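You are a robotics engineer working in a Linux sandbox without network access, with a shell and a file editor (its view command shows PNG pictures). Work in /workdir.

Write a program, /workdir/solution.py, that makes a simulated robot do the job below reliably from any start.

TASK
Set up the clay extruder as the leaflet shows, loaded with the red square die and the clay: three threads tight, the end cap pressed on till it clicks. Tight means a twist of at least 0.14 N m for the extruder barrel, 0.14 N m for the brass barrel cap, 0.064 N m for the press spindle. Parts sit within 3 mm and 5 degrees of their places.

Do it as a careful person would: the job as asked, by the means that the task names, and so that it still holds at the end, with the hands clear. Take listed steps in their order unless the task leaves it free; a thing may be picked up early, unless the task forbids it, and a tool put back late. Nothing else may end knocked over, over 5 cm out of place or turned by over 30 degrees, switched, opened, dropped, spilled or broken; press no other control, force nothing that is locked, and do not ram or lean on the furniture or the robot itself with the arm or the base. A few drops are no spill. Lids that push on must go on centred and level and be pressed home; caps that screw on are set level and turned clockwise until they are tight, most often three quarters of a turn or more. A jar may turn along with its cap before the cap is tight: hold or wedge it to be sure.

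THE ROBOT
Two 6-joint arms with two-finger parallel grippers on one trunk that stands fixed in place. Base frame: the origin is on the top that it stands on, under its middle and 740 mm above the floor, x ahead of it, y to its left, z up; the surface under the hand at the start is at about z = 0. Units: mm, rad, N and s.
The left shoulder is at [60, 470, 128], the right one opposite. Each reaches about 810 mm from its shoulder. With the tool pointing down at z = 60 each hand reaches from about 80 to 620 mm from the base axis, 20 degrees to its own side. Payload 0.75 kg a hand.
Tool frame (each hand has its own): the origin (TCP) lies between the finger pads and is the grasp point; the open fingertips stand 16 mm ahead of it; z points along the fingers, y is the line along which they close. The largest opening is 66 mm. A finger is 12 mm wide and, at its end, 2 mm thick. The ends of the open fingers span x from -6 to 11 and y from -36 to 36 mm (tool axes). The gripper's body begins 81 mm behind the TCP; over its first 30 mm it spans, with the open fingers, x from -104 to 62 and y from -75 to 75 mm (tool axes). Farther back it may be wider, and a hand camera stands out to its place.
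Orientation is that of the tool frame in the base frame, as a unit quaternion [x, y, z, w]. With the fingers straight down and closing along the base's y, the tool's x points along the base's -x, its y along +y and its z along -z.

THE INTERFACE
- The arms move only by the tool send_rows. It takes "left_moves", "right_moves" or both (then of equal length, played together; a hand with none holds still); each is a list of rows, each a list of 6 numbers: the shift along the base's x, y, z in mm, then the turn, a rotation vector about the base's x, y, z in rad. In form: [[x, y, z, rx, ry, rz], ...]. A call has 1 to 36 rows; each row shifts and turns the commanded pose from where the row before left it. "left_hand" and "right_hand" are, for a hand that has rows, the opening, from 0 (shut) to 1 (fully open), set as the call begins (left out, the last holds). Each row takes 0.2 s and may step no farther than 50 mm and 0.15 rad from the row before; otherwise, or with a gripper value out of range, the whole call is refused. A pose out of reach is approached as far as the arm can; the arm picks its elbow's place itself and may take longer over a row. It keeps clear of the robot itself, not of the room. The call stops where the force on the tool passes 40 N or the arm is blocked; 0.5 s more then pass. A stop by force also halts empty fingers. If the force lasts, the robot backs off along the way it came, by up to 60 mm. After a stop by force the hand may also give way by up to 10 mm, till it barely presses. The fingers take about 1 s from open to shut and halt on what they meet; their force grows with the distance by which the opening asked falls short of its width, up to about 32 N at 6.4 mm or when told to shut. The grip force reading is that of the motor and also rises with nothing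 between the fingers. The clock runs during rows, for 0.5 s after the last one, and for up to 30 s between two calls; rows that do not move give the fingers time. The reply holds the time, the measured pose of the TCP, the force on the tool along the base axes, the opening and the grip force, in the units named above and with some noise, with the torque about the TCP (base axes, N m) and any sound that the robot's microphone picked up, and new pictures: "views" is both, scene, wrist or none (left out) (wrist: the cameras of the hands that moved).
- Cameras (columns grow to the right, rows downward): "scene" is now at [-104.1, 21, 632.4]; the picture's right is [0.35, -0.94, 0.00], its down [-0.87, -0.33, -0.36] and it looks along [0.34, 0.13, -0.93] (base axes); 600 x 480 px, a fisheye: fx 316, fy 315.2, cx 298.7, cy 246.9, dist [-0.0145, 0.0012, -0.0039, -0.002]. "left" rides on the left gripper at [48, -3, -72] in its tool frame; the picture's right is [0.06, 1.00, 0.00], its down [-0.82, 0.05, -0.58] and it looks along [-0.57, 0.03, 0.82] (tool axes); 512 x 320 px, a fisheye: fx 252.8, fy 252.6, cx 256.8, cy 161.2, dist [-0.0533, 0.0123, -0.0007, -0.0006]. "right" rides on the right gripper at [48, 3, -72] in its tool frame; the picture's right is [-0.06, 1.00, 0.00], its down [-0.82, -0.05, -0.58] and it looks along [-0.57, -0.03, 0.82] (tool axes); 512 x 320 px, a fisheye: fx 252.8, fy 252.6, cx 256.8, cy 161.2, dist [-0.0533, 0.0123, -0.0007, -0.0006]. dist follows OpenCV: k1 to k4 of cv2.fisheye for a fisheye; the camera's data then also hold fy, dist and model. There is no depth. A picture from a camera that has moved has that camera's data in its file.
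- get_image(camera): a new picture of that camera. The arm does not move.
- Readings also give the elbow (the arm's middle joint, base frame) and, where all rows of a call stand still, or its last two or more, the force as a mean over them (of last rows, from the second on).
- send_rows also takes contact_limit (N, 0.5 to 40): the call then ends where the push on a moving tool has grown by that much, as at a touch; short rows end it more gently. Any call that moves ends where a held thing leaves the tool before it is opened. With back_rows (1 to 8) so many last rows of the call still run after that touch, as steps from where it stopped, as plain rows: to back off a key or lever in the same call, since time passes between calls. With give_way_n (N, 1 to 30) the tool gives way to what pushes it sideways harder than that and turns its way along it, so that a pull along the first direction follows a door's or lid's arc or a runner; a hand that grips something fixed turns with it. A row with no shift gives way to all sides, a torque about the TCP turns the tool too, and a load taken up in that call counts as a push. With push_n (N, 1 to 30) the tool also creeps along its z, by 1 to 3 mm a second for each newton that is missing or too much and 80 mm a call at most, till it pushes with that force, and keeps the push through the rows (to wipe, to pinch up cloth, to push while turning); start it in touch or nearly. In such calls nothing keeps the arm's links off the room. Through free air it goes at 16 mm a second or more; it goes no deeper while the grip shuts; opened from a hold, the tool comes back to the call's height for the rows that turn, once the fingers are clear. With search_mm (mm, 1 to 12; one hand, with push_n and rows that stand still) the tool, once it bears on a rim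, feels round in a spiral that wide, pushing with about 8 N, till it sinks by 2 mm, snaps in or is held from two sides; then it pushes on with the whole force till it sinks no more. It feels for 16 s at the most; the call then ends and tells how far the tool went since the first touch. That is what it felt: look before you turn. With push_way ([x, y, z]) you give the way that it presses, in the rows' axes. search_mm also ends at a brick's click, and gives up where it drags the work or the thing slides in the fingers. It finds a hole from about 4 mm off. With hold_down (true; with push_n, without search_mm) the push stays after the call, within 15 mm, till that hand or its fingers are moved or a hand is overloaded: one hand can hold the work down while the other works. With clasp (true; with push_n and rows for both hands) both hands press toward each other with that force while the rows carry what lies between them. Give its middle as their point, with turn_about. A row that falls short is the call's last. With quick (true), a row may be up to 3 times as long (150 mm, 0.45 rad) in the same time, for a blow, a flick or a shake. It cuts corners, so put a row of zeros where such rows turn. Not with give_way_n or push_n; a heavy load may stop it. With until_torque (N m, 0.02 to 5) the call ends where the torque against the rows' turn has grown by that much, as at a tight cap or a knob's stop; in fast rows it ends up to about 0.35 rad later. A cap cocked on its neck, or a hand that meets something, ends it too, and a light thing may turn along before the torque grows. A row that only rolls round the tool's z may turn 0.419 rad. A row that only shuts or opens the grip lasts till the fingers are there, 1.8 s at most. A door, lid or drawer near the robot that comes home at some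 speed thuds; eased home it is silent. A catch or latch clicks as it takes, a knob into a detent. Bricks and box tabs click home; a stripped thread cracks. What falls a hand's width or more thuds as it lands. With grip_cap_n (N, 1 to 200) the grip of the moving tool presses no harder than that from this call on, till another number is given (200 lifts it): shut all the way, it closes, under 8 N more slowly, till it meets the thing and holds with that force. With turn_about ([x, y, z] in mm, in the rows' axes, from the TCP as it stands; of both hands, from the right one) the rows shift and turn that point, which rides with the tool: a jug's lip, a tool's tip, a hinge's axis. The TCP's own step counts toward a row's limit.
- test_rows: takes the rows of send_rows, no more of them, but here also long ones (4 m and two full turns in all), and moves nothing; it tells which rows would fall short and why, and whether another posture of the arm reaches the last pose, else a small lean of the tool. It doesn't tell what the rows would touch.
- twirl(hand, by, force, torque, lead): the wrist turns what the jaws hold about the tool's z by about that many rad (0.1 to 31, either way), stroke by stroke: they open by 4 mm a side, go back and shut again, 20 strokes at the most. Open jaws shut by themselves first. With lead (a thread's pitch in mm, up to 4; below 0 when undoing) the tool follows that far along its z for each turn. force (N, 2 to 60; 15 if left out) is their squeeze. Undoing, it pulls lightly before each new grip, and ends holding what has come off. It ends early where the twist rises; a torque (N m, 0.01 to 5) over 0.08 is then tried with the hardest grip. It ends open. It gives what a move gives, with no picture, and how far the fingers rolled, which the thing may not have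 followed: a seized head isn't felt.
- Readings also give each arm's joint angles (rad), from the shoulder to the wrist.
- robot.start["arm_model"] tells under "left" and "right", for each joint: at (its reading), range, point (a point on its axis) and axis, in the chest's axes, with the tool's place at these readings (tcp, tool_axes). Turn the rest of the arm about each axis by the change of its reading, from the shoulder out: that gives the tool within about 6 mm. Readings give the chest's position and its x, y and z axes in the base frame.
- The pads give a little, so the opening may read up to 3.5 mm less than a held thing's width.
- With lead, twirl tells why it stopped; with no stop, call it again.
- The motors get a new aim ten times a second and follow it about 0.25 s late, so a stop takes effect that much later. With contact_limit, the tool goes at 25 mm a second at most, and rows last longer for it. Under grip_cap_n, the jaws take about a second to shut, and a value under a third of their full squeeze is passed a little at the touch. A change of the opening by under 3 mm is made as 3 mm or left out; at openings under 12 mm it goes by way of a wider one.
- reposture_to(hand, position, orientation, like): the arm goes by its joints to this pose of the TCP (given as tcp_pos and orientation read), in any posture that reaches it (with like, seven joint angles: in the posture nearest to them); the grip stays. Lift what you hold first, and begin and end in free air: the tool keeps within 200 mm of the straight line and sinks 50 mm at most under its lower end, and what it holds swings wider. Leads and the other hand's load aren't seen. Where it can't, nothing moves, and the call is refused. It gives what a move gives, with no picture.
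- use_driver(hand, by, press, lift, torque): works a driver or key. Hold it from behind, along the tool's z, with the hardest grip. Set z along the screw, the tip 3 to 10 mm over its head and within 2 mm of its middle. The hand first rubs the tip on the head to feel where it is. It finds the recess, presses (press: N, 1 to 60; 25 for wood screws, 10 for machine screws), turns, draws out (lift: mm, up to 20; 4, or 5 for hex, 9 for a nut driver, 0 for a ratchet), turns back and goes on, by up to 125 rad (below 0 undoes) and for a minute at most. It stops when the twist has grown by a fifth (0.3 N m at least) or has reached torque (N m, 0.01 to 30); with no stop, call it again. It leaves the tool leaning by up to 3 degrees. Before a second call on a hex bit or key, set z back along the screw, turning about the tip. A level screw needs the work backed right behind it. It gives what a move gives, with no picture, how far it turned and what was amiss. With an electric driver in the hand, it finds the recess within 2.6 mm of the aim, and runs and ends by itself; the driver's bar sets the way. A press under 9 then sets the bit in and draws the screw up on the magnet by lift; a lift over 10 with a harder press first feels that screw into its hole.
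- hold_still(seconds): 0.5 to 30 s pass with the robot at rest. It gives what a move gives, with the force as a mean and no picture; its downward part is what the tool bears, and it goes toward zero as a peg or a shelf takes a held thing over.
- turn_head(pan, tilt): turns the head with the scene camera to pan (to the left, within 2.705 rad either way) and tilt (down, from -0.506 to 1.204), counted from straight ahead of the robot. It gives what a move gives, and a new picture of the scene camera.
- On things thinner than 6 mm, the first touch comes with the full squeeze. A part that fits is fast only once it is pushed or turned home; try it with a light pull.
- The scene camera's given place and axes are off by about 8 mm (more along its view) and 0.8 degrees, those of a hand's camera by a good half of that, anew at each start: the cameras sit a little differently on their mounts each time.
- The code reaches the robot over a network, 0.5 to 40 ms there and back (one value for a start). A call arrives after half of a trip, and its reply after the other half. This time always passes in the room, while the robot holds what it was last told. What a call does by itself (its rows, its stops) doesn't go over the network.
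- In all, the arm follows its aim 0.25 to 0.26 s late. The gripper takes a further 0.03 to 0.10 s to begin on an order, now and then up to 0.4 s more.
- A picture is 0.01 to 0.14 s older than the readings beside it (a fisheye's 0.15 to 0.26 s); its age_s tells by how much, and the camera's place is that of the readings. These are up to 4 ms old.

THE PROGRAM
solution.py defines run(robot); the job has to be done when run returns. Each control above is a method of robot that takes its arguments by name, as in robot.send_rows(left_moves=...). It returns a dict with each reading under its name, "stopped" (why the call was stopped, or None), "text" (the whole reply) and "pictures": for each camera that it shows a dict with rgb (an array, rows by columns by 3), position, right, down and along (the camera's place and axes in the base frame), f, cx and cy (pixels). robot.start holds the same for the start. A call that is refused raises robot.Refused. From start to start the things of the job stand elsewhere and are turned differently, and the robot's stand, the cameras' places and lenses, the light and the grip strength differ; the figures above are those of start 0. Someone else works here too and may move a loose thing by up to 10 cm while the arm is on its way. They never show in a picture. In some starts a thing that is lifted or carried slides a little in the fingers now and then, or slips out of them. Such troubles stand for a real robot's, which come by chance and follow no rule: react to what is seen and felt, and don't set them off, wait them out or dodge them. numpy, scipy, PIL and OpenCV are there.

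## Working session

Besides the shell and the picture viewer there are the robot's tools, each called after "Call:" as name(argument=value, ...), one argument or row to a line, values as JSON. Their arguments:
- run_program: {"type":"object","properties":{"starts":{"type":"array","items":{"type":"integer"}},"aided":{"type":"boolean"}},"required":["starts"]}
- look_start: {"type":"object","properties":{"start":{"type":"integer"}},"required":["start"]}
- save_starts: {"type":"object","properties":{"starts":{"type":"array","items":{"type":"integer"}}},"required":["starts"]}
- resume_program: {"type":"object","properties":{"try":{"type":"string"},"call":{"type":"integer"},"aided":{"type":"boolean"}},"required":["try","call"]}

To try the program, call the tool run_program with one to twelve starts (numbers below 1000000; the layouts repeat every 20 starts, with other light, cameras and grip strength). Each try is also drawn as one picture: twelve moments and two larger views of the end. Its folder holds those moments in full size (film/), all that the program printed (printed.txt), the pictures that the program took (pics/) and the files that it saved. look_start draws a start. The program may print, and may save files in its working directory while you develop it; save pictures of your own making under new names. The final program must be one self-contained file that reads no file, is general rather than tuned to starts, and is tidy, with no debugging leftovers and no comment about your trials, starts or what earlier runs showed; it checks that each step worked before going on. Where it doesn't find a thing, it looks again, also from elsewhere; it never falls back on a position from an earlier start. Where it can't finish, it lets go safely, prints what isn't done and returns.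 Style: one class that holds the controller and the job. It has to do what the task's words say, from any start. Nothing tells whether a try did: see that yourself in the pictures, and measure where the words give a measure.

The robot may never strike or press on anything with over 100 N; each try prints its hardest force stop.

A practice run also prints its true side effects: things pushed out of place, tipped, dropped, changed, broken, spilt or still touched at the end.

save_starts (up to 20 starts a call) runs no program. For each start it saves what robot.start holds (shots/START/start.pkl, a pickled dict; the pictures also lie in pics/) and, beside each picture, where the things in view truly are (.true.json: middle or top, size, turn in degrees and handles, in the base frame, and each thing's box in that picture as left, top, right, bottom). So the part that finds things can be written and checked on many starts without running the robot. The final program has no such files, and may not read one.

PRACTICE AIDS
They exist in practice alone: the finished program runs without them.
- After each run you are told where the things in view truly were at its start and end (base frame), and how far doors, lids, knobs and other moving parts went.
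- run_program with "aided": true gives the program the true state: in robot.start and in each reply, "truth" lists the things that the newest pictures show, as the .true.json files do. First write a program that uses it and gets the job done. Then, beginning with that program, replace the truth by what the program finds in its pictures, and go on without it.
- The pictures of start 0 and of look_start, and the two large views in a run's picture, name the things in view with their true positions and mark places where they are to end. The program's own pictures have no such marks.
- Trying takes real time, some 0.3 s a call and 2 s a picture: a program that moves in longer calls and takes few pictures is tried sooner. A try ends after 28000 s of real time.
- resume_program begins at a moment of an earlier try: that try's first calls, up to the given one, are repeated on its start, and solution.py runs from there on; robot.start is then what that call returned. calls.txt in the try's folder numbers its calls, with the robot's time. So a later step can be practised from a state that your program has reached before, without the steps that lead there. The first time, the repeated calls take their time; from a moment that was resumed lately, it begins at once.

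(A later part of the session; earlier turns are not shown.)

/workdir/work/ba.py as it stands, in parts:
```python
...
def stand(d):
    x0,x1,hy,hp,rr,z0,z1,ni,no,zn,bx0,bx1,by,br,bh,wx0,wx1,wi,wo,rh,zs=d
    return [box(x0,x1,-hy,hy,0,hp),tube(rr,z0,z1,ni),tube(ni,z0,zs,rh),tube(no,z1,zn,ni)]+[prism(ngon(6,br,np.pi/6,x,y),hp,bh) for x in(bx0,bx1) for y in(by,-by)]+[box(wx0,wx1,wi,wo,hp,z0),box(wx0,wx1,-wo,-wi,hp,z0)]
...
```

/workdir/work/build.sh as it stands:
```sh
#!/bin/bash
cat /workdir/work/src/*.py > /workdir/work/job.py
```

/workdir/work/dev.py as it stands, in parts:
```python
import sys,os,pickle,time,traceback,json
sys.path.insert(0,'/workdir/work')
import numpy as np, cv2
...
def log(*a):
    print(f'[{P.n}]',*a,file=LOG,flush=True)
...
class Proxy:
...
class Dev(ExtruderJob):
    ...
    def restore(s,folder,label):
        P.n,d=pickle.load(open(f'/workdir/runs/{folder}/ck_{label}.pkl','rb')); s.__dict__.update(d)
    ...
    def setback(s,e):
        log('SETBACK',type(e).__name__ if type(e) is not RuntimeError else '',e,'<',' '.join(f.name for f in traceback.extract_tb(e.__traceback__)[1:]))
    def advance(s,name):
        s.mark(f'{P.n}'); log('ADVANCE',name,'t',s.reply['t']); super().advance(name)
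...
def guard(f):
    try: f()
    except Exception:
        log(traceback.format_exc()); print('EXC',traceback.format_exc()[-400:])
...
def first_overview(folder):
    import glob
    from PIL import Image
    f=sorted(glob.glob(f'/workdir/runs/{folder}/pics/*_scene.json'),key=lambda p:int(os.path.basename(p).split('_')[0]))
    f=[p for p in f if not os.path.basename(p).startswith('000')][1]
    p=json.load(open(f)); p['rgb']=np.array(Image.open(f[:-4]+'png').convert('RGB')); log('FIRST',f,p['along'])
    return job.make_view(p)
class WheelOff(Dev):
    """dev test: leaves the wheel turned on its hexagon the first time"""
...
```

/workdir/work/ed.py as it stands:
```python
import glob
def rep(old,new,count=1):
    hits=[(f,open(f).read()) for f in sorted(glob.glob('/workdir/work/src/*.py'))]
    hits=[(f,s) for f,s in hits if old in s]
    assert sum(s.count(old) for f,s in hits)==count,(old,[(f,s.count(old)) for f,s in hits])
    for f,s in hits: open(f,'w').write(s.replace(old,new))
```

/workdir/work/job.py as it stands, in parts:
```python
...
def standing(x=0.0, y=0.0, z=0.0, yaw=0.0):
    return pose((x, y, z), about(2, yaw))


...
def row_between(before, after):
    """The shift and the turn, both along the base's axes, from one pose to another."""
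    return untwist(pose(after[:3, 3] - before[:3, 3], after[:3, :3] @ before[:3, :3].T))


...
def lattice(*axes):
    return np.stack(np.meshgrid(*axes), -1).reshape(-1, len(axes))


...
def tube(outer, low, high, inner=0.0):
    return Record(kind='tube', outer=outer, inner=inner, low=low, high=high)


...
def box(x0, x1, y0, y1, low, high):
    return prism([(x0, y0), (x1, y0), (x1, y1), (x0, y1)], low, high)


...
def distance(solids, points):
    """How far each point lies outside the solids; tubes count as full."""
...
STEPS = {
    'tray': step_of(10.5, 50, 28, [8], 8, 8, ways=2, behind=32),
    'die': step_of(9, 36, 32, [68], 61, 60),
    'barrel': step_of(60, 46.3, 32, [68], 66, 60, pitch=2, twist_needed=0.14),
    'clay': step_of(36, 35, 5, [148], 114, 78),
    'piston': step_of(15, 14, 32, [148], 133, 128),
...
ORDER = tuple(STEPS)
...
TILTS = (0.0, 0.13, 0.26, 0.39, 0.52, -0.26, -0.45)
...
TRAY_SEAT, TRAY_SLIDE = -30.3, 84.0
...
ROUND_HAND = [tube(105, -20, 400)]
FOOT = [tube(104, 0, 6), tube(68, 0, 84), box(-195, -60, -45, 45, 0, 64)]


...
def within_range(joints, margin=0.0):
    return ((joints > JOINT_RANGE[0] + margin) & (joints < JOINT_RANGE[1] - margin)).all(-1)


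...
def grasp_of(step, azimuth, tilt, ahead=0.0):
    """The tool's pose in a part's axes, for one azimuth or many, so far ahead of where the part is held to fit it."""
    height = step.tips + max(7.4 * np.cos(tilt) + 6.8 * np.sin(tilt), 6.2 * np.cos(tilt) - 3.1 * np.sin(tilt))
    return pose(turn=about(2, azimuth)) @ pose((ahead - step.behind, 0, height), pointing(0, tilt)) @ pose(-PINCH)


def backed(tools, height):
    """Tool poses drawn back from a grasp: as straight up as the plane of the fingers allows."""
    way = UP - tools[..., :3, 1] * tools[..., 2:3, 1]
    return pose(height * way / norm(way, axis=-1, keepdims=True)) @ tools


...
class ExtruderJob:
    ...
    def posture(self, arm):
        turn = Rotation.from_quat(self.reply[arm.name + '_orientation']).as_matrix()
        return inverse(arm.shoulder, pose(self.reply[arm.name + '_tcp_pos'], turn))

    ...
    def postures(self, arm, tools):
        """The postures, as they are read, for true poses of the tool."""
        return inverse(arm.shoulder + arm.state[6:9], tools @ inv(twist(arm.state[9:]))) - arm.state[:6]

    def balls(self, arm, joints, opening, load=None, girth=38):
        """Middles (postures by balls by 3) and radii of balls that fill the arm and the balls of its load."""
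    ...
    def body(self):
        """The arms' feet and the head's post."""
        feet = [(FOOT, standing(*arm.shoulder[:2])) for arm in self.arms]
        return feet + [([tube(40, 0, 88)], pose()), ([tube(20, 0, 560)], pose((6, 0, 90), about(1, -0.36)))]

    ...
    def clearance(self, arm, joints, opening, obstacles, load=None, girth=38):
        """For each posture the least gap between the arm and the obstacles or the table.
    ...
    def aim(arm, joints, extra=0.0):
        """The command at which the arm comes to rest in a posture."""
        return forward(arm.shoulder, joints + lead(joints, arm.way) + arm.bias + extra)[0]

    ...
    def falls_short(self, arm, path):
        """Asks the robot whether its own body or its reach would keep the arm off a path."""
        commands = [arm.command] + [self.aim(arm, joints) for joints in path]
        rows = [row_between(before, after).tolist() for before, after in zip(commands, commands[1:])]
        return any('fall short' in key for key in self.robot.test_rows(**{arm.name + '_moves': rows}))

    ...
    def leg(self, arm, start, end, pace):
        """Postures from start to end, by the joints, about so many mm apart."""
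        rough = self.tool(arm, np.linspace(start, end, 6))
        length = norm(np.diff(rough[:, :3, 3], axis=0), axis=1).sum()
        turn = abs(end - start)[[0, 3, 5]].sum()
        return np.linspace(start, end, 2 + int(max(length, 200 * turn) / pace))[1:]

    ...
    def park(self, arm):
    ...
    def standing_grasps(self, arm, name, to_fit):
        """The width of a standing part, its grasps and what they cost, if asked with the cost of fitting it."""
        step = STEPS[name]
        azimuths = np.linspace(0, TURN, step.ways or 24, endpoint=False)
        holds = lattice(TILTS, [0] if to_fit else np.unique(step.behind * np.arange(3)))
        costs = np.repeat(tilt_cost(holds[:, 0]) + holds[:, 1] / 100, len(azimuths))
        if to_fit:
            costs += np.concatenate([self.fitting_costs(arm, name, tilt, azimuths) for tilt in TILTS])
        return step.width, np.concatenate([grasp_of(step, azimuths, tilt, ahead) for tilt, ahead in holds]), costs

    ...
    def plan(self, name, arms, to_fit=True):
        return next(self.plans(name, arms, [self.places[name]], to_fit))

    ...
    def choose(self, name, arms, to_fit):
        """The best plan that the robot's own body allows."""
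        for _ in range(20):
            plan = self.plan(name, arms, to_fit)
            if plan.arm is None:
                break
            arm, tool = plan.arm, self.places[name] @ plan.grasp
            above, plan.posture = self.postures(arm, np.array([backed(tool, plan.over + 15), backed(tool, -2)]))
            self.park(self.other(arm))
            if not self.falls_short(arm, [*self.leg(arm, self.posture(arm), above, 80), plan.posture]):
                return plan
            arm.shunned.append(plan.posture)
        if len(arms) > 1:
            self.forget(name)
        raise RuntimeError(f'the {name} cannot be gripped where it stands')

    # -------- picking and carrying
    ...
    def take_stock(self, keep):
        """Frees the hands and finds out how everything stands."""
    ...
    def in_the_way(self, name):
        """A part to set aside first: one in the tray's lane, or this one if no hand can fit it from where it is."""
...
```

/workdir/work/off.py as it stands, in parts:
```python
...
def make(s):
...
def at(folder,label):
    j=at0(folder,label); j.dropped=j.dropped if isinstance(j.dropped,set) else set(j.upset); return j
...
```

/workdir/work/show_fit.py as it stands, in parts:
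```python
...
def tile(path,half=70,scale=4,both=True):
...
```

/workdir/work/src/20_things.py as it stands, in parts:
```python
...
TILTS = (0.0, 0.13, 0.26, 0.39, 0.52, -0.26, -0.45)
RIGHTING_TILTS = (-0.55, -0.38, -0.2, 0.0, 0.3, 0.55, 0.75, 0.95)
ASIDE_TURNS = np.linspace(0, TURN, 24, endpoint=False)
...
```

```bash
cd /workdir/work && cat > ../solution.py <<'E'
import sys; sys.path.insert(0,'/workdir/work')
from dev import *
def run(robot):
    j=Dev(Proxy(robot)); arm=j.arms[0]
    def probe():
        q0=j.posture(arm); log('at',j.tool(arm)[:3,3],q0)
        shown=0
        for r in (119,135):
          where=standing(60-2,470-r)
          for tilt in (-0.9,-0.6,-0.3,0,0.3,0.6,0.9,1.2):
            line=''
            for az in np.arange(0,360,30):
                tool=where@grasp_of(STEPS['die'],np.radians(az),tilt)
                above,q=j.postures(arm,np.array([backed(tool,35),backed(tool,-2)]))
                if not within_range(q,-.15): line+=' .  '; continue
                cmds=[arm.command]+[j.aim(arm,x) for x in [*j.leg(arm,q0,above,80),q]]
                rows=[row_between(a,b).tolist() for a,b in zip(cmds,cmds[1:])]
                rep=j.robot.test_rows(left_moves=rows); bad=any('fall short' in k for k in rep)
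                gap=j.clearance(arm,q,54,[(FOOT,standing(60,470))])[0]
                line+=(' X' if bad else ' o')+'%-2d'%min(max(gap,0),99)
                if bad and shown<14 and az%90==0: shown+=1; log('WHY',r,tilt,az,len(rows),q.round(2).tolist(),rep['text'][:330].replace('\n',' | '))
            log('MAP',r,'%4.1f'%tilt,line)
    guard(probe)
E
```

```text
(no output)
```

Call:
resume_program(
  try="052_start328",
  call=87,
  aided=true,
)

```text
start 328: the program ran to its end; ended at 166 s after 153 calls; force stops 0; side effects: none; picture: runs/055_start328/film.png
truly, at the start (base frame, mm): catch tray middle [271.0, 225.0, 9.0], turned -16.0 degrees; square die middle [112.0, 350.0, 9.0], turned -125.0 degrees; terracotta clay roll middle [34.0, 114.0, 25.0], turned -25.0 degrees; piston middle [107.0, 203.0, 16.0], turned -167.0 degrees; hand wheel middle [117.0, -265.0, 7.0], turned 73.0 degrees; extruder barrel middle [308.0, 449.0, 44.0], turned -176.0 degrees; brass barrel cap middle [347.0, -136.0, 18.0], turned 127.0 degrees; press spindle middle [231.0, -104.0, 51.0], turned -90.0 degrees; end cap middle [51.0, -104.0, 8.0], turned -13.0 degrees; spindle block middle [231.0, -104.0, 16.0], turned -90.0 degrees; leaflet middle [526.0, 94.0, 133.0], turned -86.0 degrees; round die middle [150.0, 280.0, 9.0], turned -90.0 degrees; triangle die middle [150.0, 420.0, 9.0], turned -90.0 degrees
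truly, at the end (base frame, mm): catch tray middle [220.0, 79.0, 17.0], turned 90.0 degrees; square die middle [58.0, 351.0, 9.0], turned -124.0 degrees; terracotta clay roll middle [34.0, 114.0, 25.0], turned -25.0 degrees; piston middle [107.0, 203.0, 16.0], turned -167.0 degrees; hand wheel middle [117.0, -265.0, 7.0], turned 73.0 degrees; extruder barrel middle [308.0, 449.0, 44.0], turned -176.0 degrees; brass barrel cap middle [347.0, -136.0, 18.0], turned 127.0 degrees; press spindle middle [231.0, -104.0, 51.0], turned -90.0 degrees; end cap middle [51.0, -104.0, 8.0], turned -13.0 degrees; triangle die middle [150.0, 420.0, 9.0], turned -90.0 degrees; round die middle [150.0, 280.0, 9.0], turned -90.0 degrees; spindle block middle [231.0, -104.0, 16.0], turned -90.0 degrees; celadon glaze jar middle [610.0, 580.0, 43.0], turned -110.0 degrees; leaflet middle [526.0, 94.0, 133.0], turned -86.0 degrees
```

```bash
cd /workdir/work; cut -c1-420 /workdir/runs/055_start328/log.txt
```

```text
[0] at [299.  412.  237.3] [-0.2  1.7 -1.7  0.   1.6 -0. ]
[1] WHY 119 -0.9 0 6 [-0.63, 1.27, -2.46, -0.51, 1.22, -0.23] left hand would fall short: row 4, 5, 6 (row 4: the arm would meet the robot's body; short by 18.0 mm and 0.052 rad; no clear posture reaches the last pose from here)
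[5] WHY 119 -0.9 180 9 [-2.53, 1.26, -2.45, 0.5, 1.23, 0.23] left hand would fall short: row 7, 8, 9 (row 7: the arm would meet the robot's body; short by 24.0 mm and 0.332 rad; no clear posture reaches the last pose from here)
[10] MAP 119 -0.9  X0  X0  .   .   X0  X0  X0  X0  X0  o0  X0  X0 
[11] WHY 119 -0.6 0 5 [-0.79, 1.57, -2.55, -0.47, 1.09, -0.46] left hand would fall short: row 4, 5 (row 4: the arm would meet the robot's body; short by 63.0 mm and 0.14 rad; no clear posture reaches the last pose from here)
[14] WHY 119 -0.6 180 9 [-2.37, 1.56, -2.54, 0.46, 1.1, 0.46] left hand would fall short: row 7, 8, 9 (row 7: the arm would meet the robot's body; short by 20.0 mm and 0.227 rad; no clear posture reaches the last pose from here)
[19] MAP 119 -0.6  X0  X0  .   .   .   X0  X0  X0  X2  o10 X1  X0 
[20] WHY 119 -0.3 0 7 [-1.09, 1.84, -2.61, -0.32, 0.97, -0.88] left hand would fall short: row 6, 7 (row 6: the arm would meet the robot's body; short by 45.0 mm and 0.07 rad; no clear posture reaches the last pose from here)
[25] WHY 119 -0.3 180 9 [-2.08, 1.83, -2.6, 0.32, 0.97, 0.86] left hand would fall short: row 7, 8, 9 (row 7: the arm would meet the robot's body; short by 12.0 mm and 0.14 rad; no clear posture reaches the last pose from here)
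[30] MAP 119 -0.3  X0  X0  X0  .   X0  X0  X0  X0  X1  o10 X1  X0 
[31] WHY 119 0 0 9 [-1.57, 1.96, -2.63, 0.0, 0.9, -1.57] left hand would fall short: row 7, 8, 9 (row 7: the arm would meet the robot's body; short by 5.0 mm and 0.0 rad; no clear posture reaches the last pose from here)
[36] WHY 119 0 180 9 [-1.61, 1.96, -2.63, -0.0, 0.9, 1.53] left hand would fall short: row 7, 8, 9 (row 7: the arm would meet the robot's body; short by 6.0 mm and 0.052 rad; no clear posture reaches the last pose from here)
[39] WHY 119 0 270 6 [-1.59, 1.95, -2.62, 0.0, 0.89, -0.02] left hand would fall short: row 6 (row 6: the arm would meet the robot's body; short by 37.0 mm and 0.017 rad; no clear posture reaches the last pose from here; it does with the tool turned by [0.262, 0.0, 0.0] rad about the base axes)
[41] MAP 119  0.0  X0  X0  X2  .   X1  X0  X0  X0  X1  X2  X1  X0 
[42] WHY 119 0.3 0 12 [-2.05, 1.85, -2.6, 0.32, 0.99, -2.25] left hand would fall short: row 10, 11, 12 (row 10: the arm would meet the robot's body; short by 19.0 mm and 0.035 rad; no clear posture reaches the last pose from here)
[47] WHY 119 0.3 180 10 [-1.12, 1.86, -2.61, -0.32, 0.98, 2.23] left hand would fall short: row 8, 9, 10 (row 8: the arm would meet the robot's body; short by 10.0 mm and 0.087 rad; no clear posture reaches the last pose from here)
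[50] WHY 119 0.3 270 6 [-1.6, 2.32, -2.79, 0.01, 0.81, -0.04] left hand would fall short: row 5, 6 (row 5: the arm would meet the robot's body; short by 17.0 mm and 0.087 rad; no clear posture reaches the last pose from here)
[52] MAP 119  0.3  X0  X1  X4  .   X4  X1  X0  X0  X0  X0  X0  X0 
[53] WHY 119 0.6 0 14 [-2.35, 1.6, -2.54, 0.46, 1.12, -2.66] left hand would fall short: row 11, 12, 13, 14 (row 11: the arm would meet the robot's body; short by 10.0 mm and 0.052 rad; no clear posture reaches the last pose from here)
[58] WHY 119 0.6 180 10 [-0.8, 1.61, -2.55, -0.47, 1.12, 2.65] left hand would fall short: row 8, 9, 10 (row 8: the arm would meet the robot's body; short by 22.0 mm and 0.192 rad; no clear posture reaches the last pose from here)
[61] MAP 119  0.6  X0  X1  X4  .   X4  X1  X0  X0  .   .   X0  X0 
[70] MAP 119  0.9  X0  X1  X2  .   X2  X1  X0  X0  .   .   X0  X0 
[76] MAP 119  1.2  X0  X0  .   .   .   X0  X0  .   X0  .   X0  .  
[85] MAP 135 -0.9  X0  X0  .   .   .   X0  X0  X0  o0  o0  o0  X0 
[95] MAP 135 -0.6  X2  X0  .   .   X0  X0  X2  X5  o12 o25 o11 X4 
[106] MAP 135 -0.3  X2  X0  X0  .   X0  X0  X2  X3  X12 o25 o11 X3 
[117] MAP 135  0.0  X2  X3  X16 .   X15 X3  X2  X3  X13 o8  X12 X3 
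[128] MAP 135  0.3  X2  X6  X15 .   o15 X6  X2  X0  X0  X0  X0  X0 
[138] MAP 135  0.6  X2  X7  o15 .   o15 X6  X2  X0  X0  .   X0  X0 
[146] MAP 135  0.9  X2  X6  o15 .   o15 X5  X2  X0  .   .   .   X0 
[153] MAP 135  1.2  X0  X0  .   .   o0  X0  X0  .   X0  .   X0  .  
```

```bash
cd /workdir/work && export OMP_NUM_THREADS=1 OPENBLAS_NUM_THREADS=1 && cat > t_328.py <<'E'
from off import *
j=at('054_start328',sys.argv[1]); arm=j.arms[0]; print(arm.state[6:9],len(arm.shunned),j.places['die'][:3,3],'in the way',j.in_the_way('die'))
arm.shunned=[]
if len(sys.argv)>2: j.places['die']=standing(61.2,342.4)
for k in range(45):
    p=j.plan('die',j.arms,False); T=j.places['die']@p.grasp; q=j.postures(p.arm,backed(T,-2)); p.arm.shunned.append(q)
    print(k,p.arm.name,'cost %.1f'%p.cost,'az %.0f'%np.degrees(np.arctan2(-T[1,1]*-0-T[0,1],T[1,1])),'z',T[:3,2].round(2).tolist(),p.opening,q.round(2).tolist())
E
ls /workdir/runs/054_start328/ck_* | head -3; timeout 200 python3 t_328.py 126
```

```text
/workdir/runs/054_start328/ck_126.pkl
/workdir/runs/054_start328/ck_153.pkl
/workdir/runs/054_start328/ck_182.pkl
[ 0.4 -7.7  0.2] 1 [ 65.  346.8   0. ] in the way None
0 left cost 1.3 az -105 z [-0.0, -0.0, -1.0] 54 [-1.53, 1.96, -2.64, 0.01, 0.91, 0.24]
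1 left cost 1.7 az -75 z [-0.07, 0.25, -0.97] 54 [-1.46, 1.69, -2.5, -0.03, 1.04, -0.18]
2 left cost 1.9 az 120 z [-0.0, 0.0, -1.0] 54 [-1.54, 1.99, -2.65, 0.01, 0.92, 2.59]
3 left cost 2.7 az -60 z [0.0, -0.0, -1.0] 54 [-1.52, 1.96, -2.64, 0.01, 0.92, -0.53]
4 left cost 2.8 az 60 z [0.0, 0.0, -1.0] 54 [-1.51, 1.99, -2.65, 0.01, 0.92, -2.62]
5 left cost 3.6 az 120 z [-0.13, 0.22, -0.97] 54 [-1.38, 1.74, -2.52, -0.09, 1.05, 2.81]
6 left cost 3.7 az -105 z [0.11, 0.42, -0.9] 54 [-1.66, 1.52, -2.41, 0.09, 1.15, 0.06]
7 left cost 3.8 az -135 z [-0.0, -0.0, -1.0] 54 [-1.54, 1.97, -2.64, 0.01, 0.92, 0.75]
8 left cost 4.8 az 45 z [0.27, 0.27, -0.92] 45 [-1.85, 1.65, -2.49, 0.22, 1.1, -2.83]
9 left cost 5.2 az -150 z [0.22, 0.13, -0.97] 54 [-1.87, 1.78, -2.57, 0.22, 1.0, 0.55]
10 left cost 5.3 az 165 z [-0.37, 0.1, -0.92] 54 [-1.04, 1.73, -2.55, -0.3, 1.07, 2.5]
11 left cost 5.4 az -30 z [-0.22, 0.13, -0.97] 54 [-1.21, 1.76, -2.56, -0.19, 1.01, -0.62]
12 left cost 6.8 az 135 z [-0.35, 0.35, -0.87] 45 [-1.18, 1.53, -2.42, -0.2, 1.18, 2.82]
13 left cost 6.8 az 150 z [-0.11, 0.07, -0.99] 45 [-1.37, 1.9, -2.61, -0.11, 0.97, 2.31]
14 left cost 7.1 az 15 z [0.25, 0.07, -0.97] 45 [-1.9, 1.85, -2.6, 0.26, 1.0, -2.38]
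15 left cost 7.4 az 15 z [0.48, 0.13, -0.87] 54 [-2.15, 1.63, -2.53, 0.38, 1.12, -2.72]
16 left cost 7.5 az -45 z [-0.31, 0.31, -0.9] 45 [-1.2, 1.55, -2.45, -0.19, 1.13, -0.35]
17 left cost 7.5 az -90 z [-0.0, -0.0, -1.0] 54 [-1.53, 1.96, -2.64, 0.01, 0.91, -0.02]
18 left cost 7.7 az -0 z [-0.43, 0.0, -0.9] 45 [-0.86, 1.71, -2.58, -0.39, 1.05, -0.66]
19 left cost 7.7 az -45 z [0.0, -0.0, -1.0] 54 [-1.51, 1.97, -2.64, 0.01, 0.92, -0.79]
20 left cost 7.8 az -165 z [0.42, 0.11, -0.9] 54 [-2.12, 1.66, -2.55, 0.36, 1.07, 0.47]
21 left cost 8.9 az 60 z [0.07, 0.11, -0.99] 54 [-1.62, 1.87, -2.59, 0.08, 0.98, -2.77]
22 left cost 9.4 az -120 z [0.13, 0.22, -0.97] 54 [-1.71, 1.71, -2.52, 0.12, 1.03, 0.25]
23 left cost 11.2 az -75 z [-0.11, 0.42, -0.9] 54 [-1.43, 1.51, -2.4, -0.05, 1.15, -0.14]
24 left cost 11.5 az 180 z [-0.5, 0.0, -0.87] 45 [-0.82, 1.68, -2.57, -0.41, 1.11, 2.53]
25 left cost 12.2 az -75 z [0.0, -0.0, -1.0] 54 [-1.52, 1.96, -2.64, 0.01, 0.91, -0.27]
26 left cost 12.6 az -120 z [-0.0, -0.0, -1.0] 54 [-1.54, 1.97, -2.64, 0.01, 0.92, 0.49]
27 left cost 12.8 az 30 z [0.11, 0.06, -0.99] 45 [-1.7, 1.91, -2.61, 0.13, 0.96, -2.36]
28 left cost 13.3 az -135 z [0.31, 0.31, -0.9] 54 [-1.9, 1.57, -2.46, 0.23, 1.12, 0.26]
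29 left cost 13.7 az -165 z [0.25, 0.07, -0.97] 45 [-1.94, 1.83, -2.6, 0.27, 0.99, 0.72]
30 left cost 13.8 az 135 z [-0.0, 0.0, -1.0] 45 [-1.54, 1.99, -2.65, 0.01, 0.92, 2.33]
31 left cost 13.9 az -0 z [-0.26, 0.0, -0.97] 41 [-1.08, 1.86, -2.62, -0.27, 0.98, -0.96]
32 left cost 14.4 az -30 z [0.0, -0.0, -1.0] 41 [-1.51, 1.97, -2.64, 0.01, 0.92, -1.04]
33 left cost 14.7 az 165 z [-0.25, 0.07, -0.97] 45 [-1.17, 1.84, -2.59, -0.23, 1.01, 2.32]
34 left cost 15.8 az 120 z [-0.06, 0.11, -0.99] 54 [-1.44, 1.86, -2.59, -0.05, 0.98, 2.72]
35 left cost 16.1 az 15 z [0.37, 0.1, -0.92] 45 [-2.04, 1.75, -2.57, 0.34, 1.06, -2.57]
36 left cost 16.7 az -15 z [-0.42, 0.11, -0.9] 54 [-0.97, 1.64, -2.53, -0.32, 1.08, -0.55]
37 left cost 17.6 az 150 z [-0.43, 0.25, -0.87] 54 [-1.06, 1.56, -2.46, -0.27, 1.16, 2.72]
38 left cost 20.0 az -45 z [-0.18, 0.18, -0.97] 54 [-1.29, 1.73, -2.53, -0.14, 1.02, -0.47]
39 left cost 20.4 az -135 z [-0.0, -0.0, -1.0] 54 [-1.54, 1.97, -2.64, 0.01, 0.92, 0.75]
40 left cost 20.5 az 45 z [0.18, 0.18, -0.97] 54 [-1.77, 1.77, -2.55, 0.17, 1.04, -2.72]
41 left cost 20.6 az 45 z [0.0, 0.0, -1.0] 41 [-1.51, 1.99, -2.65, 0.01, 0.92, -2.35]
42 left cost 21.0 az -90 z [0.0, 0.26, -0.97] 54 [-1.54, 1.69, -2.5, 0.02, 1.04, -0.04]
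43 left cost 21.8 az 180 z [0.43, -0.0, -0.9] 41 [-2.23, 1.73, -2.6, 0.43, 1.05, 0.58]
44 left cost 21.8 az 30 z [0.43, 0.25, -0.87] 54 [-2.03, 1.58, -2.48, 0.31, 1.15, -2.81]
```

```bash
cd /workdir/work && export OMP_NUM_THREADS=1 OPENBLAS_NUM_THREADS=1 && cat > t_keep.py <<'E'
from off import *
import re
j=make(8); arm=j.arms[0]; D=[]
for l in open('/workdir/runs/055_start328/log.txt'):
    m=re.match(r'\[\d+\] MAP (\d+) +(\S+) (.*)',l)
    if not m: continue
    r,tilt=int(m[1]),float(m[2]); cells=m[3].split()
    for az,c in zip(range(0,360,30),cells):
        if c=='.': continue
        tool=standing(58,470-r)@grasp_of(STEPS['die'],np.radians(az),tilt)
        qs=j.postures(arm,np.array([backed(tool,35),backed(tool,-2)]))
        mid,rad=j.balls(arm,qs,66); D.append((c[0]=='o',mid[:,:-14].reshape(-1,3)-(60,470,0),np.tile(rad[:-14],2),r,tilt,az))
ok=np.array([d[0] for d in D]); best=[]
for H in (60,84,100,120,140,160,180,200):
    for R in (40,50,60,68,75,82,90):
        g=np.array([(distance([tube(R,0,H)],d[1])-d[2]).min() for d in D])
        err=min(((g>t)!=ok).sum() for t in np.arange(-20,40,.5)); t=min(np.arange(-20,40,.5),key=lambda t:((g>t)!=ok).sum())
        best.append((err,R,H,t,g[ok].min(),g[~ok].max()))
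for b in sorted(best)[:12]: print(b)
_,R,H,t,_,_=sorted(best)[0]
g=np.array([(distance([tube(R,0,H)],d[1])-d[2]).min() for d in D])
for i in np.argsort(-g)[:32]: print(D[i][0],D[i][3:], '%.0f'%g[i],end='; ')
E
python3 t_keep.py
```

```text
(np.int64(2), 75, 60, np.float64(27.5), np.float64(27.63005268371542), np.float64(38.74575935431976))
(np.int64(2), 82, 60, np.float64(26.5), np.float64(26.539580906474477), np.float64(31.745759354319755))
(np.int64(2), 90, 60, np.float64(21.5), np.float64(20.00929764482094), np.float64(23.745759354319755))
(np.int64(3), 68, 60, np.float64(34.5), np.float64(29.732893778953994), np.float64(45.74575935431976))
(np.int64(3), 90, 84, np.float64(12.5), np.float64(2.399999999999963), np.float64(22.945884402649796))
(np.int64(4), 68, 84, np.float64(34.5), np.float64(8.892920044370534), np.float64(40.63048156151886))
(np.int64(4), 75, 84, np.float64(27.5), np.float64(4.95433963150861), np.float64(34.18118363122967))
(np.int64(4), 82, 84, np.float64(20.5), np.float64(2.702035342554783), np.float64(28.67545075508467))
(np.int64(4), 82, 100, np.float64(20.5), np.float64(-12.363133199694314), np.float64(26.498574779188814))
(np.int64(4), 90, 100, np.float64(13.0), np.float64(-13.600000000000037), np.float64(18.498574779188814))
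(np.int64(5), 68, 100, np.float64(34.5), np.float64(0.06735034566240827), np.float64(38.889097064412994))
(np.int64(5), 68, 120, np.float64(34.5), np.float64(-0.4766113861243184), np.float64(34.21793150412478))
True (135, -0.6, 270) 55; True (135, -0.9, 270) 55; True (135, -0.3, 270) 49; True (135, 0.6, 60) 41; True (135, 0.9, 60) 40; True (135, 0.6, 120) 40; True (119, -0.3, 270) 40; True (135, 0.9, 120) 39; True (119, -0.6, 270) 39; True (135, 1.2, 120) 39; True (119, -0.9, 270) 39; False (135, -0.3, 240) 39; True (135, -0.6, 240) 38; True (135, -0.9, 240) 38; True (135, -0.3, 300) 38; True (135, -0.6, 300) 37; True (135, -0.9, 300) 37; False (135, 0.3, 60) 36; True (135, 0.3, 120) 35; True (135, 0.0, 270) 28; False (135, 0.9, 30) 27; False (135, 1.2, 30) 27; False (135, 0.0, 240) 27; False (135, 0.9, 150) 27; False (135, 1.2, 150) 27; False (119, 0.0, 270) 26; False (119, 0.6, 60) 26; False (135, -0.9, 210) 26; False (135, -0.6, 210) 26; False (135, 0.0, 300) 25; False (135, -0.9, 330) 25; False (119, 0.9, 60) 25; 
```

```bash
cd /workdir/work && export OMP_NUM_THREADS=1 OPENBLAS_NUM_THREADS=1 && cat >> t_keep.py <<'E'
print()
best=[]
for H in (60,66,72,78,84,90,100):
    for R in (96,100,104,108):
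        g=np.array([(distance([tube(R,0,H)],d[1])-d[2]).min() for d in D]); best.append((int(3*((g<=1)&ok).sum()+((g>1)&~ok).sum()),int(((g<=1)&ok).sum()),R,H))
print(sorted(best)[:10],[b for b in best if b[2:]==(104,66)])
E
python3 t_keep.py | tail -1
```

```text
[(2, 0, 108, 78), (3, 0, 104, 72), (3, 0, 104, 78), (3, 0, 104, 84), (3, 0, 108, 72), (4, 0, 104, 60), (4, 0, 104, 66), (4, 0, 108, 60), (4, 0, 108, 66), (4, 1, 108, 84)] [(4, 0, 104, 66)]
```

```bash
cd /workdir/work && export OMP_NUM_THREADS=1 OPENBLAS_NUM_THREADS=1 && cat > e28.py <<'E'
from ed import rep
rep("""        feet = [(FOOT, standing(*arm.shoulder[:2])) for arm in self.arms]
""","""        feet = [([tube(104, 0, 72)], standing(*(arm.shoulder + arm.state[6:9])[:2])) for arm in self.arms]
""")
rep("""FOOT = [tube(104, 0, 6), tube(68, 0, 84), box(-195, -60, -45, 45, 0, 64)]
""","")
rep("""        holds = lattice(TILTS, [0] if to_fit else np.unique(step.behind * np.arange(3)))
""","""        holds = lattice(TILTS, [0]) if to_fit else lattice(ASIDE_TILTS, np.unique(step.behind * np.arange(3)))
""")
rep("""RIGHTING_TILTS = """,
"""ASIDE_TILTS = (*TILTS, -0.7)
RIGHTING_TILTS = """)
E
python3 e28.py && ./build.sh && sed -i 's/range(45)/range(14)/' t_328.py && timeout 200 python3 t_328.py 126 x; cat > ../solution.py <<'E'
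import sys; sys.path.insert(0,'/workdir/work')
from dev import *
class T(Dev):
    def falls_short(s,arm,path):
        commands=[arm.command]+[s.aim(arm,q) for q in path]
        rep=s.robot.test_rows(**{arm.name+'_moves':[row_between(a,b).tolist() for a,b in zip(commands,commands[1:])]})
        bad=any('fall short' in k for k in rep); T=s.tool(arm,path[-1]); log('TEST',bad,len(path),T[:3,3],T[:3,2].round(2).tolist(),'read',commands[-1][:3,3],rep['text'][:200]); return bad
def run(robot):
    j=T(Proxy(robot)); j.restore('054_start328',126); j.overviews=[first_overview('054_start328')]
    for a in j.arms: a.anchored=False; a.way=np.zeros(6); a.bias=np.zeros(6); a.command=j.aim(a,j.posture(a)); a.shunned=[]
    j.informed=False
    def go():
        for k in range(4):
            try:
                if not j.informed: j.take_stock(keep=False); j.informed=True
                if 'die' in j.fitted: break
                j.advance('die')
            except j.setbacks as e: j.setback(e); j.informed=False
    guard(go)
E
```

```text
[ 0.4 -7.7  0.2] 1 [ 65.  346.8   0. ] in the way None
0 left cost 1.4 az -90 z [0.0, 0.26, -0.97] 54 [-1.56, 1.67, -2.49, 0.01, 1.04, -0.06]
1 left cost 3.9 az -90 z [-0.0, -0.0, -1.0] 54 [-1.56, 1.94, -2.63, 0.01, 0.9, -0.06]
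2 left cost 3.9 az -90 z [0.0, 0.64, -0.76] 54 [-1.56, 1.28, -2.26, 0.01, 1.31, -0.06]
3 left cost 10.4 az -90 z [0.0, 0.43, -0.9] 54 [-1.56, 1.5, -2.38, 0.01, 1.16, -0.06]
4 left cost 15.9 az -90 z [-0.0, -0.0, -1.0] 54 [-1.56, 1.94, -2.63, 0.01, 0.9, -0.06]
5 left cost 17.0 az -105 z [0.17, 0.62, -0.76] 54 [-1.7, 1.28, -2.27, 0.09, 1.31, 0.01]
6 left cost 17.4 az -75 z [-0.07, 0.25, -0.97] 54 [-1.48, 1.68, -2.49, -0.04, 1.04, -0.2]
7 left cost 19.5 az -105 z [0.07, 0.25, -0.97] 54 [-1.65, 1.68, -2.49, 0.07, 1.04, 0.09]
8 left cost 24.6 az -75 z [-0.11, 0.42, -0.9] 54 [-1.45, 1.5, -2.39, -0.06, 1.15, -0.16]
9 left cost 27.9 az -90 z [0.0, 0.64, -0.76] 54 [-1.56, 1.28, -2.26, 0.01, 1.31, -0.06]
10 left cost 30.6 az -90 z [-0.0, -0.0, -1.0] 54 [-1.56, 1.94, -2.63, 0.01, 0.9, -0.06]
11 left cost 30.9 az -105 z [0.11, 0.42, -0.9] 54 [-1.68, 1.5, -2.39, 0.08, 1.15, 0.04]
12 left cost 38.1 az -75 z [-0.07, 0.25, -0.97] 54 [-1.48, 1.68, -2.49, -0.04, 1.04, -0.2]
13 left cost 39.7 az -105 z [0.17, 0.62, -0.76] 54 [-1.7, 1.28, -2.27, 0.09, 1.31, 0.01]
```

Call:
resume_program(
  try="052_start328",
  call=87,
  aided=true,
)

```text
start 328: the program ran to its end; ended at 320 s after 85 calls; force stops 0; side effects: none; picture: runs/056_start328/film.png
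truly, at the start (base frame, mm): catch tray middle [271.0, 225.0, 9.0], turned -16.0 degrees; square die middle [112.0, 350.0, 9.0], turned -125.0 degrees; terracotta clay roll middle [34.0, 114.0, 25.0], turned -25.0 degrees; piston middle [107.0, 203.0, 16.0], turned -167.0 degrees; hand wheel middle [117.0, -265.0, 7.0], turned 73.0 degrees; extruder barrel middle [308.0, 449.0, 44.0], turned -176.0 degrees; brass barrel cap middle [347.0, -136.0, 18.0], turned 127.0 degrees; press spindle middle [231.0, -104.0, 51.0], turned -90.0 degrees; end cap middle [51.0, -104.0, 8.0], turned -13.0 degrees; spindle block middle [231.0, -104.0, 16.0], turned -90.0 degrees; leaflet middle [526.0, 94.0, 133.0], turned -86.0 degrees; round die middle [150.0, 280.0, 9.0], turned -90.0 degrees; triangle die middle [150.0, 420.0, 9.0], turned -90.0 degrees
truly, at the end (base frame, mm): catch tray middle [220.0, 79.0, 17.0], turned 90.0 degrees; square die middle [58.0, 351.0, 9.0], turned -124.0 degrees; terracotta clay roll middle [34.0, 114.0, 25.0], turned -25.0 degrees; piston middle [107.0, 203.0, 16.0], turned -167.0 degrees; hand wheel middle [117.0, -265.0, 7.0], turned 73.0 degrees; extruder barrel middle [308.0, 449.0, 44.0], turned -176.0 degrees; brass barrel cap middle [347.0, -136.0, 18.0], turned 127.0 degrees; press spindle middle [231.0, -104.0, 51.0], turned -90.0 degrees; end cap middle [51.0, -104.0, 8.0], turned -13.0 degrees; triangle die middle [150.0, 420.0, 9.0], turned -90.0 degrees; round die middle [150.0, 280.0, 9.0], turned -90.0 degrees; spindle block middle [231.0, -104.0, 16.0], turned -90.0 degrees
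```

```bash
cd /workdir/work; grep -v " fit \|CHECKP" /workdir/runs/056_start328/log.txt | cut -c1-290 | head -50
```

```text
[126] FIRST /workdir/runs/054_start328/pics/118_scene.json [0.3624, 0.0001, -0.932]
[127]   go l relax 1 at [303.3 400.5 239.4] err [0.1 0.  0.3] dq [0 0 1 0 1 0]
[129]   go r relax 1 at [ 297.8 -399.7  240.4] err [-0.1 -0.1  0. ] dq [0 0 0 0 0 0]
[134] SURVEY missing []
[134] ADVANCE die t 170.8
[135] TEST True 6 [ 65.7 341.6  22.8] [0.0, 0.26, -0.97] read [ 67.3 351.9  23.9] left hand would fall short: row 5, 6 (row 5: the arm would meet the robot's body; short by 8.0 mm and 0.035 rad; no clear posture reaches the last pose from here; it does with the tool turned by [0.17
[136] TEST True 6 [ 65.7 340.   21.8] [0.0, 0.43, -0.9] read [ 67.4 350.1  23.7] left hand would fall short: row 5, 6 (row 5: the arm would meet the robot's body; short by 9.0 mm and 0.052 rad; another posture of the arm reaches the last pose)
[137] TEST True 6 [ 65.7 341.6  22.8] [0.0, 0.26, -0.97] read [ 67.3 351.9  23.9] left hand would fall short: row 5, 6 (row 5: the arm would meet the robot's body; short by 8.0 mm and 0.035 rad; no clear posture reaches the last pose from here; it does with the tool turned by [0.17
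[138] TEST True 6 [ 65.7 340.   21.8] [0.0, 0.43, -0.9] read [ 67.4 350.1  23.7] left hand would fall short: row 5, 6 (row 5: the arm would meet the robot's body; short by 9.0 mm and 0.052 rad; another posture of the arm reaches the last pose)
[139] TEST True 6 [ 65.7 341.6  22.8] [0.0, 0.26, -0.97] read [ 67.3 351.9  23.9] left hand would fall short: row 5, 6 (row 5: the arm would meet the robot's body; short by 8.0 mm and 0.035 rad; no clear posture reaches the last pose from here; it does with the tool turned by [0.17
[140] TEST True 6 [ 65.7 340.   21.8] [0.0, 0.43, -0.9] read [ 67.4 350.1  23.7] left hand would fall short: row 5, 6 (row 5: the arm would meet the robot's body; short by 9.0 mm and 0.052 rad; another posture of the arm reaches the last pose)
[141] TEST True 6 [ 65.7 341.6  22.8] [0.0, 0.26, -0.97] read [ 67.3 351.9  23.9] left hand would fall short: row 5, 6 (row 5: the arm would meet the robot's body; short by 8.0 mm and 0.035 rad; no clear posture reaches the last pose from here; it does with the tool turned by [0.17
[142] TEST True 6 [ 65.7 340.   21.8] [0.0, 0.43, -0.9] read [ 67.4 350.1  23.7] left hand would fall short: row 5, 6 (row 5: the arm would meet the robot's body; short by 9.0 mm and 0.052 rad; another posture of the arm reaches the last pose)
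[143] TEST True 6 [ 65.7 341.6  22.8] [0.0, 0.26, -0.97] read [ 67.3 351.9  23.9] left hand would fall short: row 5, 6 (row 5: the arm would meet the robot's body; short by 8.0 mm and 0.035 rad; no clear posture reaches the last pose from here; it does with the tool turned by [0.17
[144] TEST True 6 [ 65.7 340.   21.8] [0.0, 0.43, -0.9] read [ 67.4 350.1  23.7] left hand would fall short: row 5, 6 (row 5: the arm would meet the robot's body; short by 9.0 mm and 0.052 rad; another posture of the arm reaches the last pose)
[145] TEST True 6 [ 65.7 341.6  22.8] [0.0, 0.26, -0.97] read [ 67.3 351.9  23.9] left hand would fall short: row 5, 6 (row 5: the arm would meet the robot's body; short by 8.0 mm and 0.035 rad; no clear posture reaches the last pose from here; it does with the tool turned by [0.17
[146] TEST True 6 [ 65.7 340.   21.8] [0.0, 0.43, -0.9] read [ 67.4 350.1  23.7] left hand would fall short: row 5, 6 (row 5: the arm would meet the robot's body; short by 9.0 mm and 0.052 rad; another posture of the arm reaches the last pose)
[146] SETBACK  the die cannot be gripped where it stands < advance advance pick take take choose
[147]   go l relax 1 at [300.1 400.6 236.6] err [-1.1 -0.2 -0.6] dq [-1  1 -3 -1  2 -1]
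[149]   go r relax 1 at [ 298.5 -399.6  237.6] err [-0.1  0.   0. ] dq [0 0 0 0 0 0]
[152] SURVEY missing []
[152] UPSET die (array([ 61.7, 342.2,  18. ]), 90, -114) truth ([58.0, 351.0, 9.0], -124.0, 0, [0.0, 18.0])
[152] ADVANCE die t 185.5
[153]   go l travel 31 at [-30.6 369.  145.6] err [-0.7 -0.1  0.5] dq [-3 -4  4  0  2 -5]
[154] EXAM die [ 60.5 343.6   9. ] 0 -1 truth ([58.0, 351.0, 9.0], -124.0, 0, [0.0, 18.0])
[155] TEST True 9 [ 60.4 341.1  24.4] [-0.0, -0.0, -1.0] read [ 62.2 353.   23.4] left hand would fall short: row 4, 5, 6, 7, 8, 9 (row 4: the arm would meet the robot's body; short by 9.0 mm and 0.087 rad; no clear posture reaches the last pose from here; it does with the tool tur
[156] TEST True 9 [ 58.2 335.6  19.8] [0.17, 0.62, -0.76] read [ 60.9 346.1  23.1] left hand would fall short: row 6, 7, 8, 9 (row 6: the arm would meet the robot's body; short by 19.0 mm and 0.244 rad; no clear posture reaches the last pose from here; it does with the tool turned b
[157] TEST True 9 [ 60.4 335.3  19.8] [0.01, 0.64, -0.76] read [ 62.7 346.3  23. ] left hand would fall short: row 5, 6, 7, 8, 9 (row 5: the arm would meet the robot's body; short by 6.0 mm and 0.07 rad; another posture of the arm reaches the last pose)
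[158] TEST True 9 [ 60.4 341.1  24.4] [-0.0, -0.0, -1.0] read [ 62.2 353.   23.4] left hand would fall short: row 4, 5, 6, 7, 8, 9 (row 4: the arm would meet the robot's body; short by 9.0 mm and 0.087 rad; no clear posture reaches the last pose from here; it does with the tool tur
[159] TEST True 9 [ 58.2 335.6  19.8] [0.17, 0.62, -0.76] read [ 60.9 346.1  23.1] left hand would fall short: row 6, 7, 8, 9 (row 6: the arm would meet the robot's body; short by 19.0 mm and 0.244 rad; no clear posture reaches the last pose from here; it does with the tool turned b
[160] TEST True 9 [ 60.4 341.1  24.4] [-0.0, -0.0, -1.0] read [ 62.2 353.   23.4] left hand would fall short: row 4, 5, 6, 7, 8, 9 (row 4: the arm would meet the robot's body; short by 9.0 mm and 0.087 rad; no clear posture reaches the last pose from here; it does with the tool tur
[161] TEST True 9 [ 60.4 335.3  19.8] [0.01, 0.64, -0.76] read [ 62.7 346.3  23. ] left hand would fall short: row 5, 6, 7, 8, 9 (row 5: the arm would meet the robot's body; short by 6.0 mm and 0.07 rad; another posture of the arm reaches the last pose)
[162] TEST True 9 [ 60.4 341.1  24.4] [-0.0, -0.0, -1.0] read [ 62.2 353.   23.4] left hand would fall short: row 4, 5, 6, 7, 8, 9 (row 4: the arm would meet the robot's body; short by 9.0 mm and 0.087 rad; no clear posture reaches the last pose from here; it does with the tool tur
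[163] TEST True 9 [ 58.2 335.6  19.8] [0.17, 0.62, -0.76] read [ 60.9 346.1  23.1] left hand would fall short: row 6, 7, 8, 9 (row 6: the arm would meet the robot's body; short by 19.0 mm and 0.244 rad; no clear posture reaches the last pose from here; it does with the tool turned b
[164] TEST True 9 [ 60.4 341.1  24.4] [-0.0, -0.0, -1.0] read [ 62.2 353.   23.4] left hand would fall short: row 4, 5, 6, 7, 8, 9 (row 4: the arm would meet the robot's body; short by 9.0 mm and 0.087 rad; no clear posture reaches the last pose from here; it does with the tool tur
[165] TEST True 9 [ 60.4 335.3  19.8] [0.01, 0.64, -0.76] read [ 62.7 346.3  23. ] left hand would fall short: row 5, 6, 7, 8, 9 (row 5: the arm would meet the robot's body; short by 6.0 mm and 0.07 rad; another posture of the arm reaches the last pose)
[166] TEST True 9 [ 61.7 338.8  22.8] [-0.06, 0.25, -0.97] read [ 63.3 350.8  23.3] left hand would fall short: row 4, 5, 6, 7, 8, 9 (row 4: the arm would meet the robot's body; short by 3.0 mm and 0.017 rad; no clear posture reaches the last pose from here; it does with the tool tur
[167] TEST True 9 [ 59.1 338.8  22.8] [0.07, 0.25, -0.97] read [ 61.5 350.4  23.4] left hand would fall short: row 5, 6, 7, 8, 9 (row 5: the arm would meet the robot's body; short by 17.0 mm and 0.209 rad; no clear posture reaches the last pose from here)
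[168] TEST True 9 [ 58.2 335.6  19.8] [0.17, 0.62, -0.76] read [ 60.9 346.1  23.1] left hand would fall short: row 6, 7, 8, 9 (row 6: the arm would meet the robot's body; short by 19.0 mm and 0.244 rad; no clear posture reaches the last pose from here; it does with the tool turned b
[169] TEST True 9 [ 60.4 341.1  24.4] [-0.0, -0.0, -1.0] read [ 62.2 353.   23.4] left hand would fall short: row 4, 5, 6, 7, 8, 9 (row 4: the arm would meet the robot's body; short by 9.0 mm and 0.087 rad; no clear posture reaches the last pose from here; it does with the tool tur
[170] TEST True 9 [ 62.1 337.2  21.8] [-0.11, 0.42, -0.9] read [ 63.7 349.1  23.5] left hand would fall short: row 5, 6, 7, 8, 9 (row 5: the arm would meet the robot's body; short by 15.0 mm and 0.122 rad; another posture of the arm reaches the last pose)
[171] TEST True 9 [ 60.4 335.3  19.8] [0.01, 0.64, -0.76] read [ 62.7 346.3  23. ] left hand would fall short: row 5, 6, 7, 8, 9 (row 5: the arm would meet the robot's body; short by 6.0 mm and 0.07 rad; another posture of the arm reaches the last pose)
[172] TEST True 9 [ 59.1 338.8  22.8] [0.07, 0.25, -0.97] read [ 61.5 350.4  23.4] left hand would fall short: row 5, 6, 7, 8, 9 (row 5: the arm would meet the robot's body; short by 17.0 mm and 0.209 rad; no clear posture reaches the last pose from here)
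[173] TEST True 9 [ 60.4 341.1  24.4] [-0.0, -0.0, -1.0] read [ 62.2 353.   23.4] left hand would fall short: row 4, 5, 6, 7, 8, 9 (row 4: the arm would meet the robot's body; short by 9.0 mm and 0.087 rad; no clear posture reaches the last pose from here; it does with the tool tur
[174] TEST True 9 [ 61.7 338.8  22.8] [-0.06, 0.25, -0.97] read [ 63.3 350.8  23.3] left hand would fall short: row 4, 5, 6, 7, 8, 9 (row 4: the arm would meet the robot's body; short by 3.0 mm and 0.017 rad; no clear posture reaches the last pose from here; it does with the tool tur
[174] SETBACK  the die cannot be gripped where it stands < advance advance pick take take choose
[175]   go l relax 1 at [-30.2 370.  144.1] err [ 0.6  0.7 -1.2] dq [-5  3 -6  3 -2 -4]
[177]   go r relax 1 at [ 298.6 -399.1  238.2] err [0. 0. 0.] dq [0 0 0 0 0 0]
[179]   go l travel 31 at [299.6 399.  239. ] err [-0.4 -1.  -1. ] dq [-5 -2 -2  2  0 -4]
[181] SURVEY missing []
```

```bash
cd /workdir/work && export OMP_NUM_THREADS=1 OPENBLAS_NUM_THREADS=1 && cat > e29.py <<'E'
from ed import rep
rep("""            arm.shunned.append(plan.posture)
        if len(arms) > 1:
""","""            arm.shunned.append(plan.posture)
            if len(arms) > 1:
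                self.park(arm)
        if len(arms) > 1:
""")
E
python3 e29.py && ./build.sh && cat > t_all.py <<'E'
from off import *
for s in range(20):
    j=make(s); j.leaflet=standing(900) if j.leaflet is None else j.leaflet; out=[]
    for n in ORDER:
        c=j.plan(n,j.arms).cost
        if c>=5: out.append('%s %.0f/%.1f'%(n,c,j.plan(n,j.arms,False).cost))
        j.places.pop(n); j.fitted[n]=standing(TRAY_SEAT*(n=='tray'),0,STEPS[n].seat)
        if n=='spindle': j.spindle_in_block=False
    j.places['wheel']=j.stand@j.fitted.pop('wheel'); j.fitted.pop('end cap'); p=j.plan('wheel',j.arms,False)
    print(s,out,'re-grip wheel',p.arm and p.arm.name,'%.1f'%p.cost,flush=True)
E
timeout 280 python3 t_all.py; cat > ../solution.py <<'E'
import sys; sys.path.insert(0,'/workdir/work')
from dev import *
def run(robot):
    guard(WheelOff(Proxy(robot)).run)
E
```

```text
0 [] re-grip wheel right 1.3
1 [] re-grip wheel right 1.3
2 [] re-grip wheel right 0.7
3 ['cap 6/1.3', 'wheel 100/0.0', 'end cap 100/0.0'] re-grip wheel left 0.7
4 ['tray 100/0.0'] re-grip wheel right 1.0
5 ['end cap 100/0.5'] re-grip wheel right 0.7
6 [] re-grip wheel right 0.7
7 [] re-grip wheel right 1.3
8 [] re-grip wheel left 0.0
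9 [] re-grip wheel left 1.0
10 [] re-grip wheel left 1.1
11 [] re-grip wheel left 0.0
12 ['tray 6/3.6'] re-grip wheel left 0.0
13 ['wheel 100/0.0'] re-grip wheel left 0.3
14 ['cap 6/0.0', 'wheel 100/0.0'] re-grip wheel left 0.7
15 [] re-grip wheel left 1.0
16 [] re-grip wheel right 1.3
17 ['cap 6/0.0', 'wheel 100/0.0', 'end cap 100/0.0'] re-grip wheel left 0.7
18 ['wheel 100/0.0', 'end cap 100/0.0'] re-grip wheel left 0.7
19 [] re-grip wheel left 1.1
```

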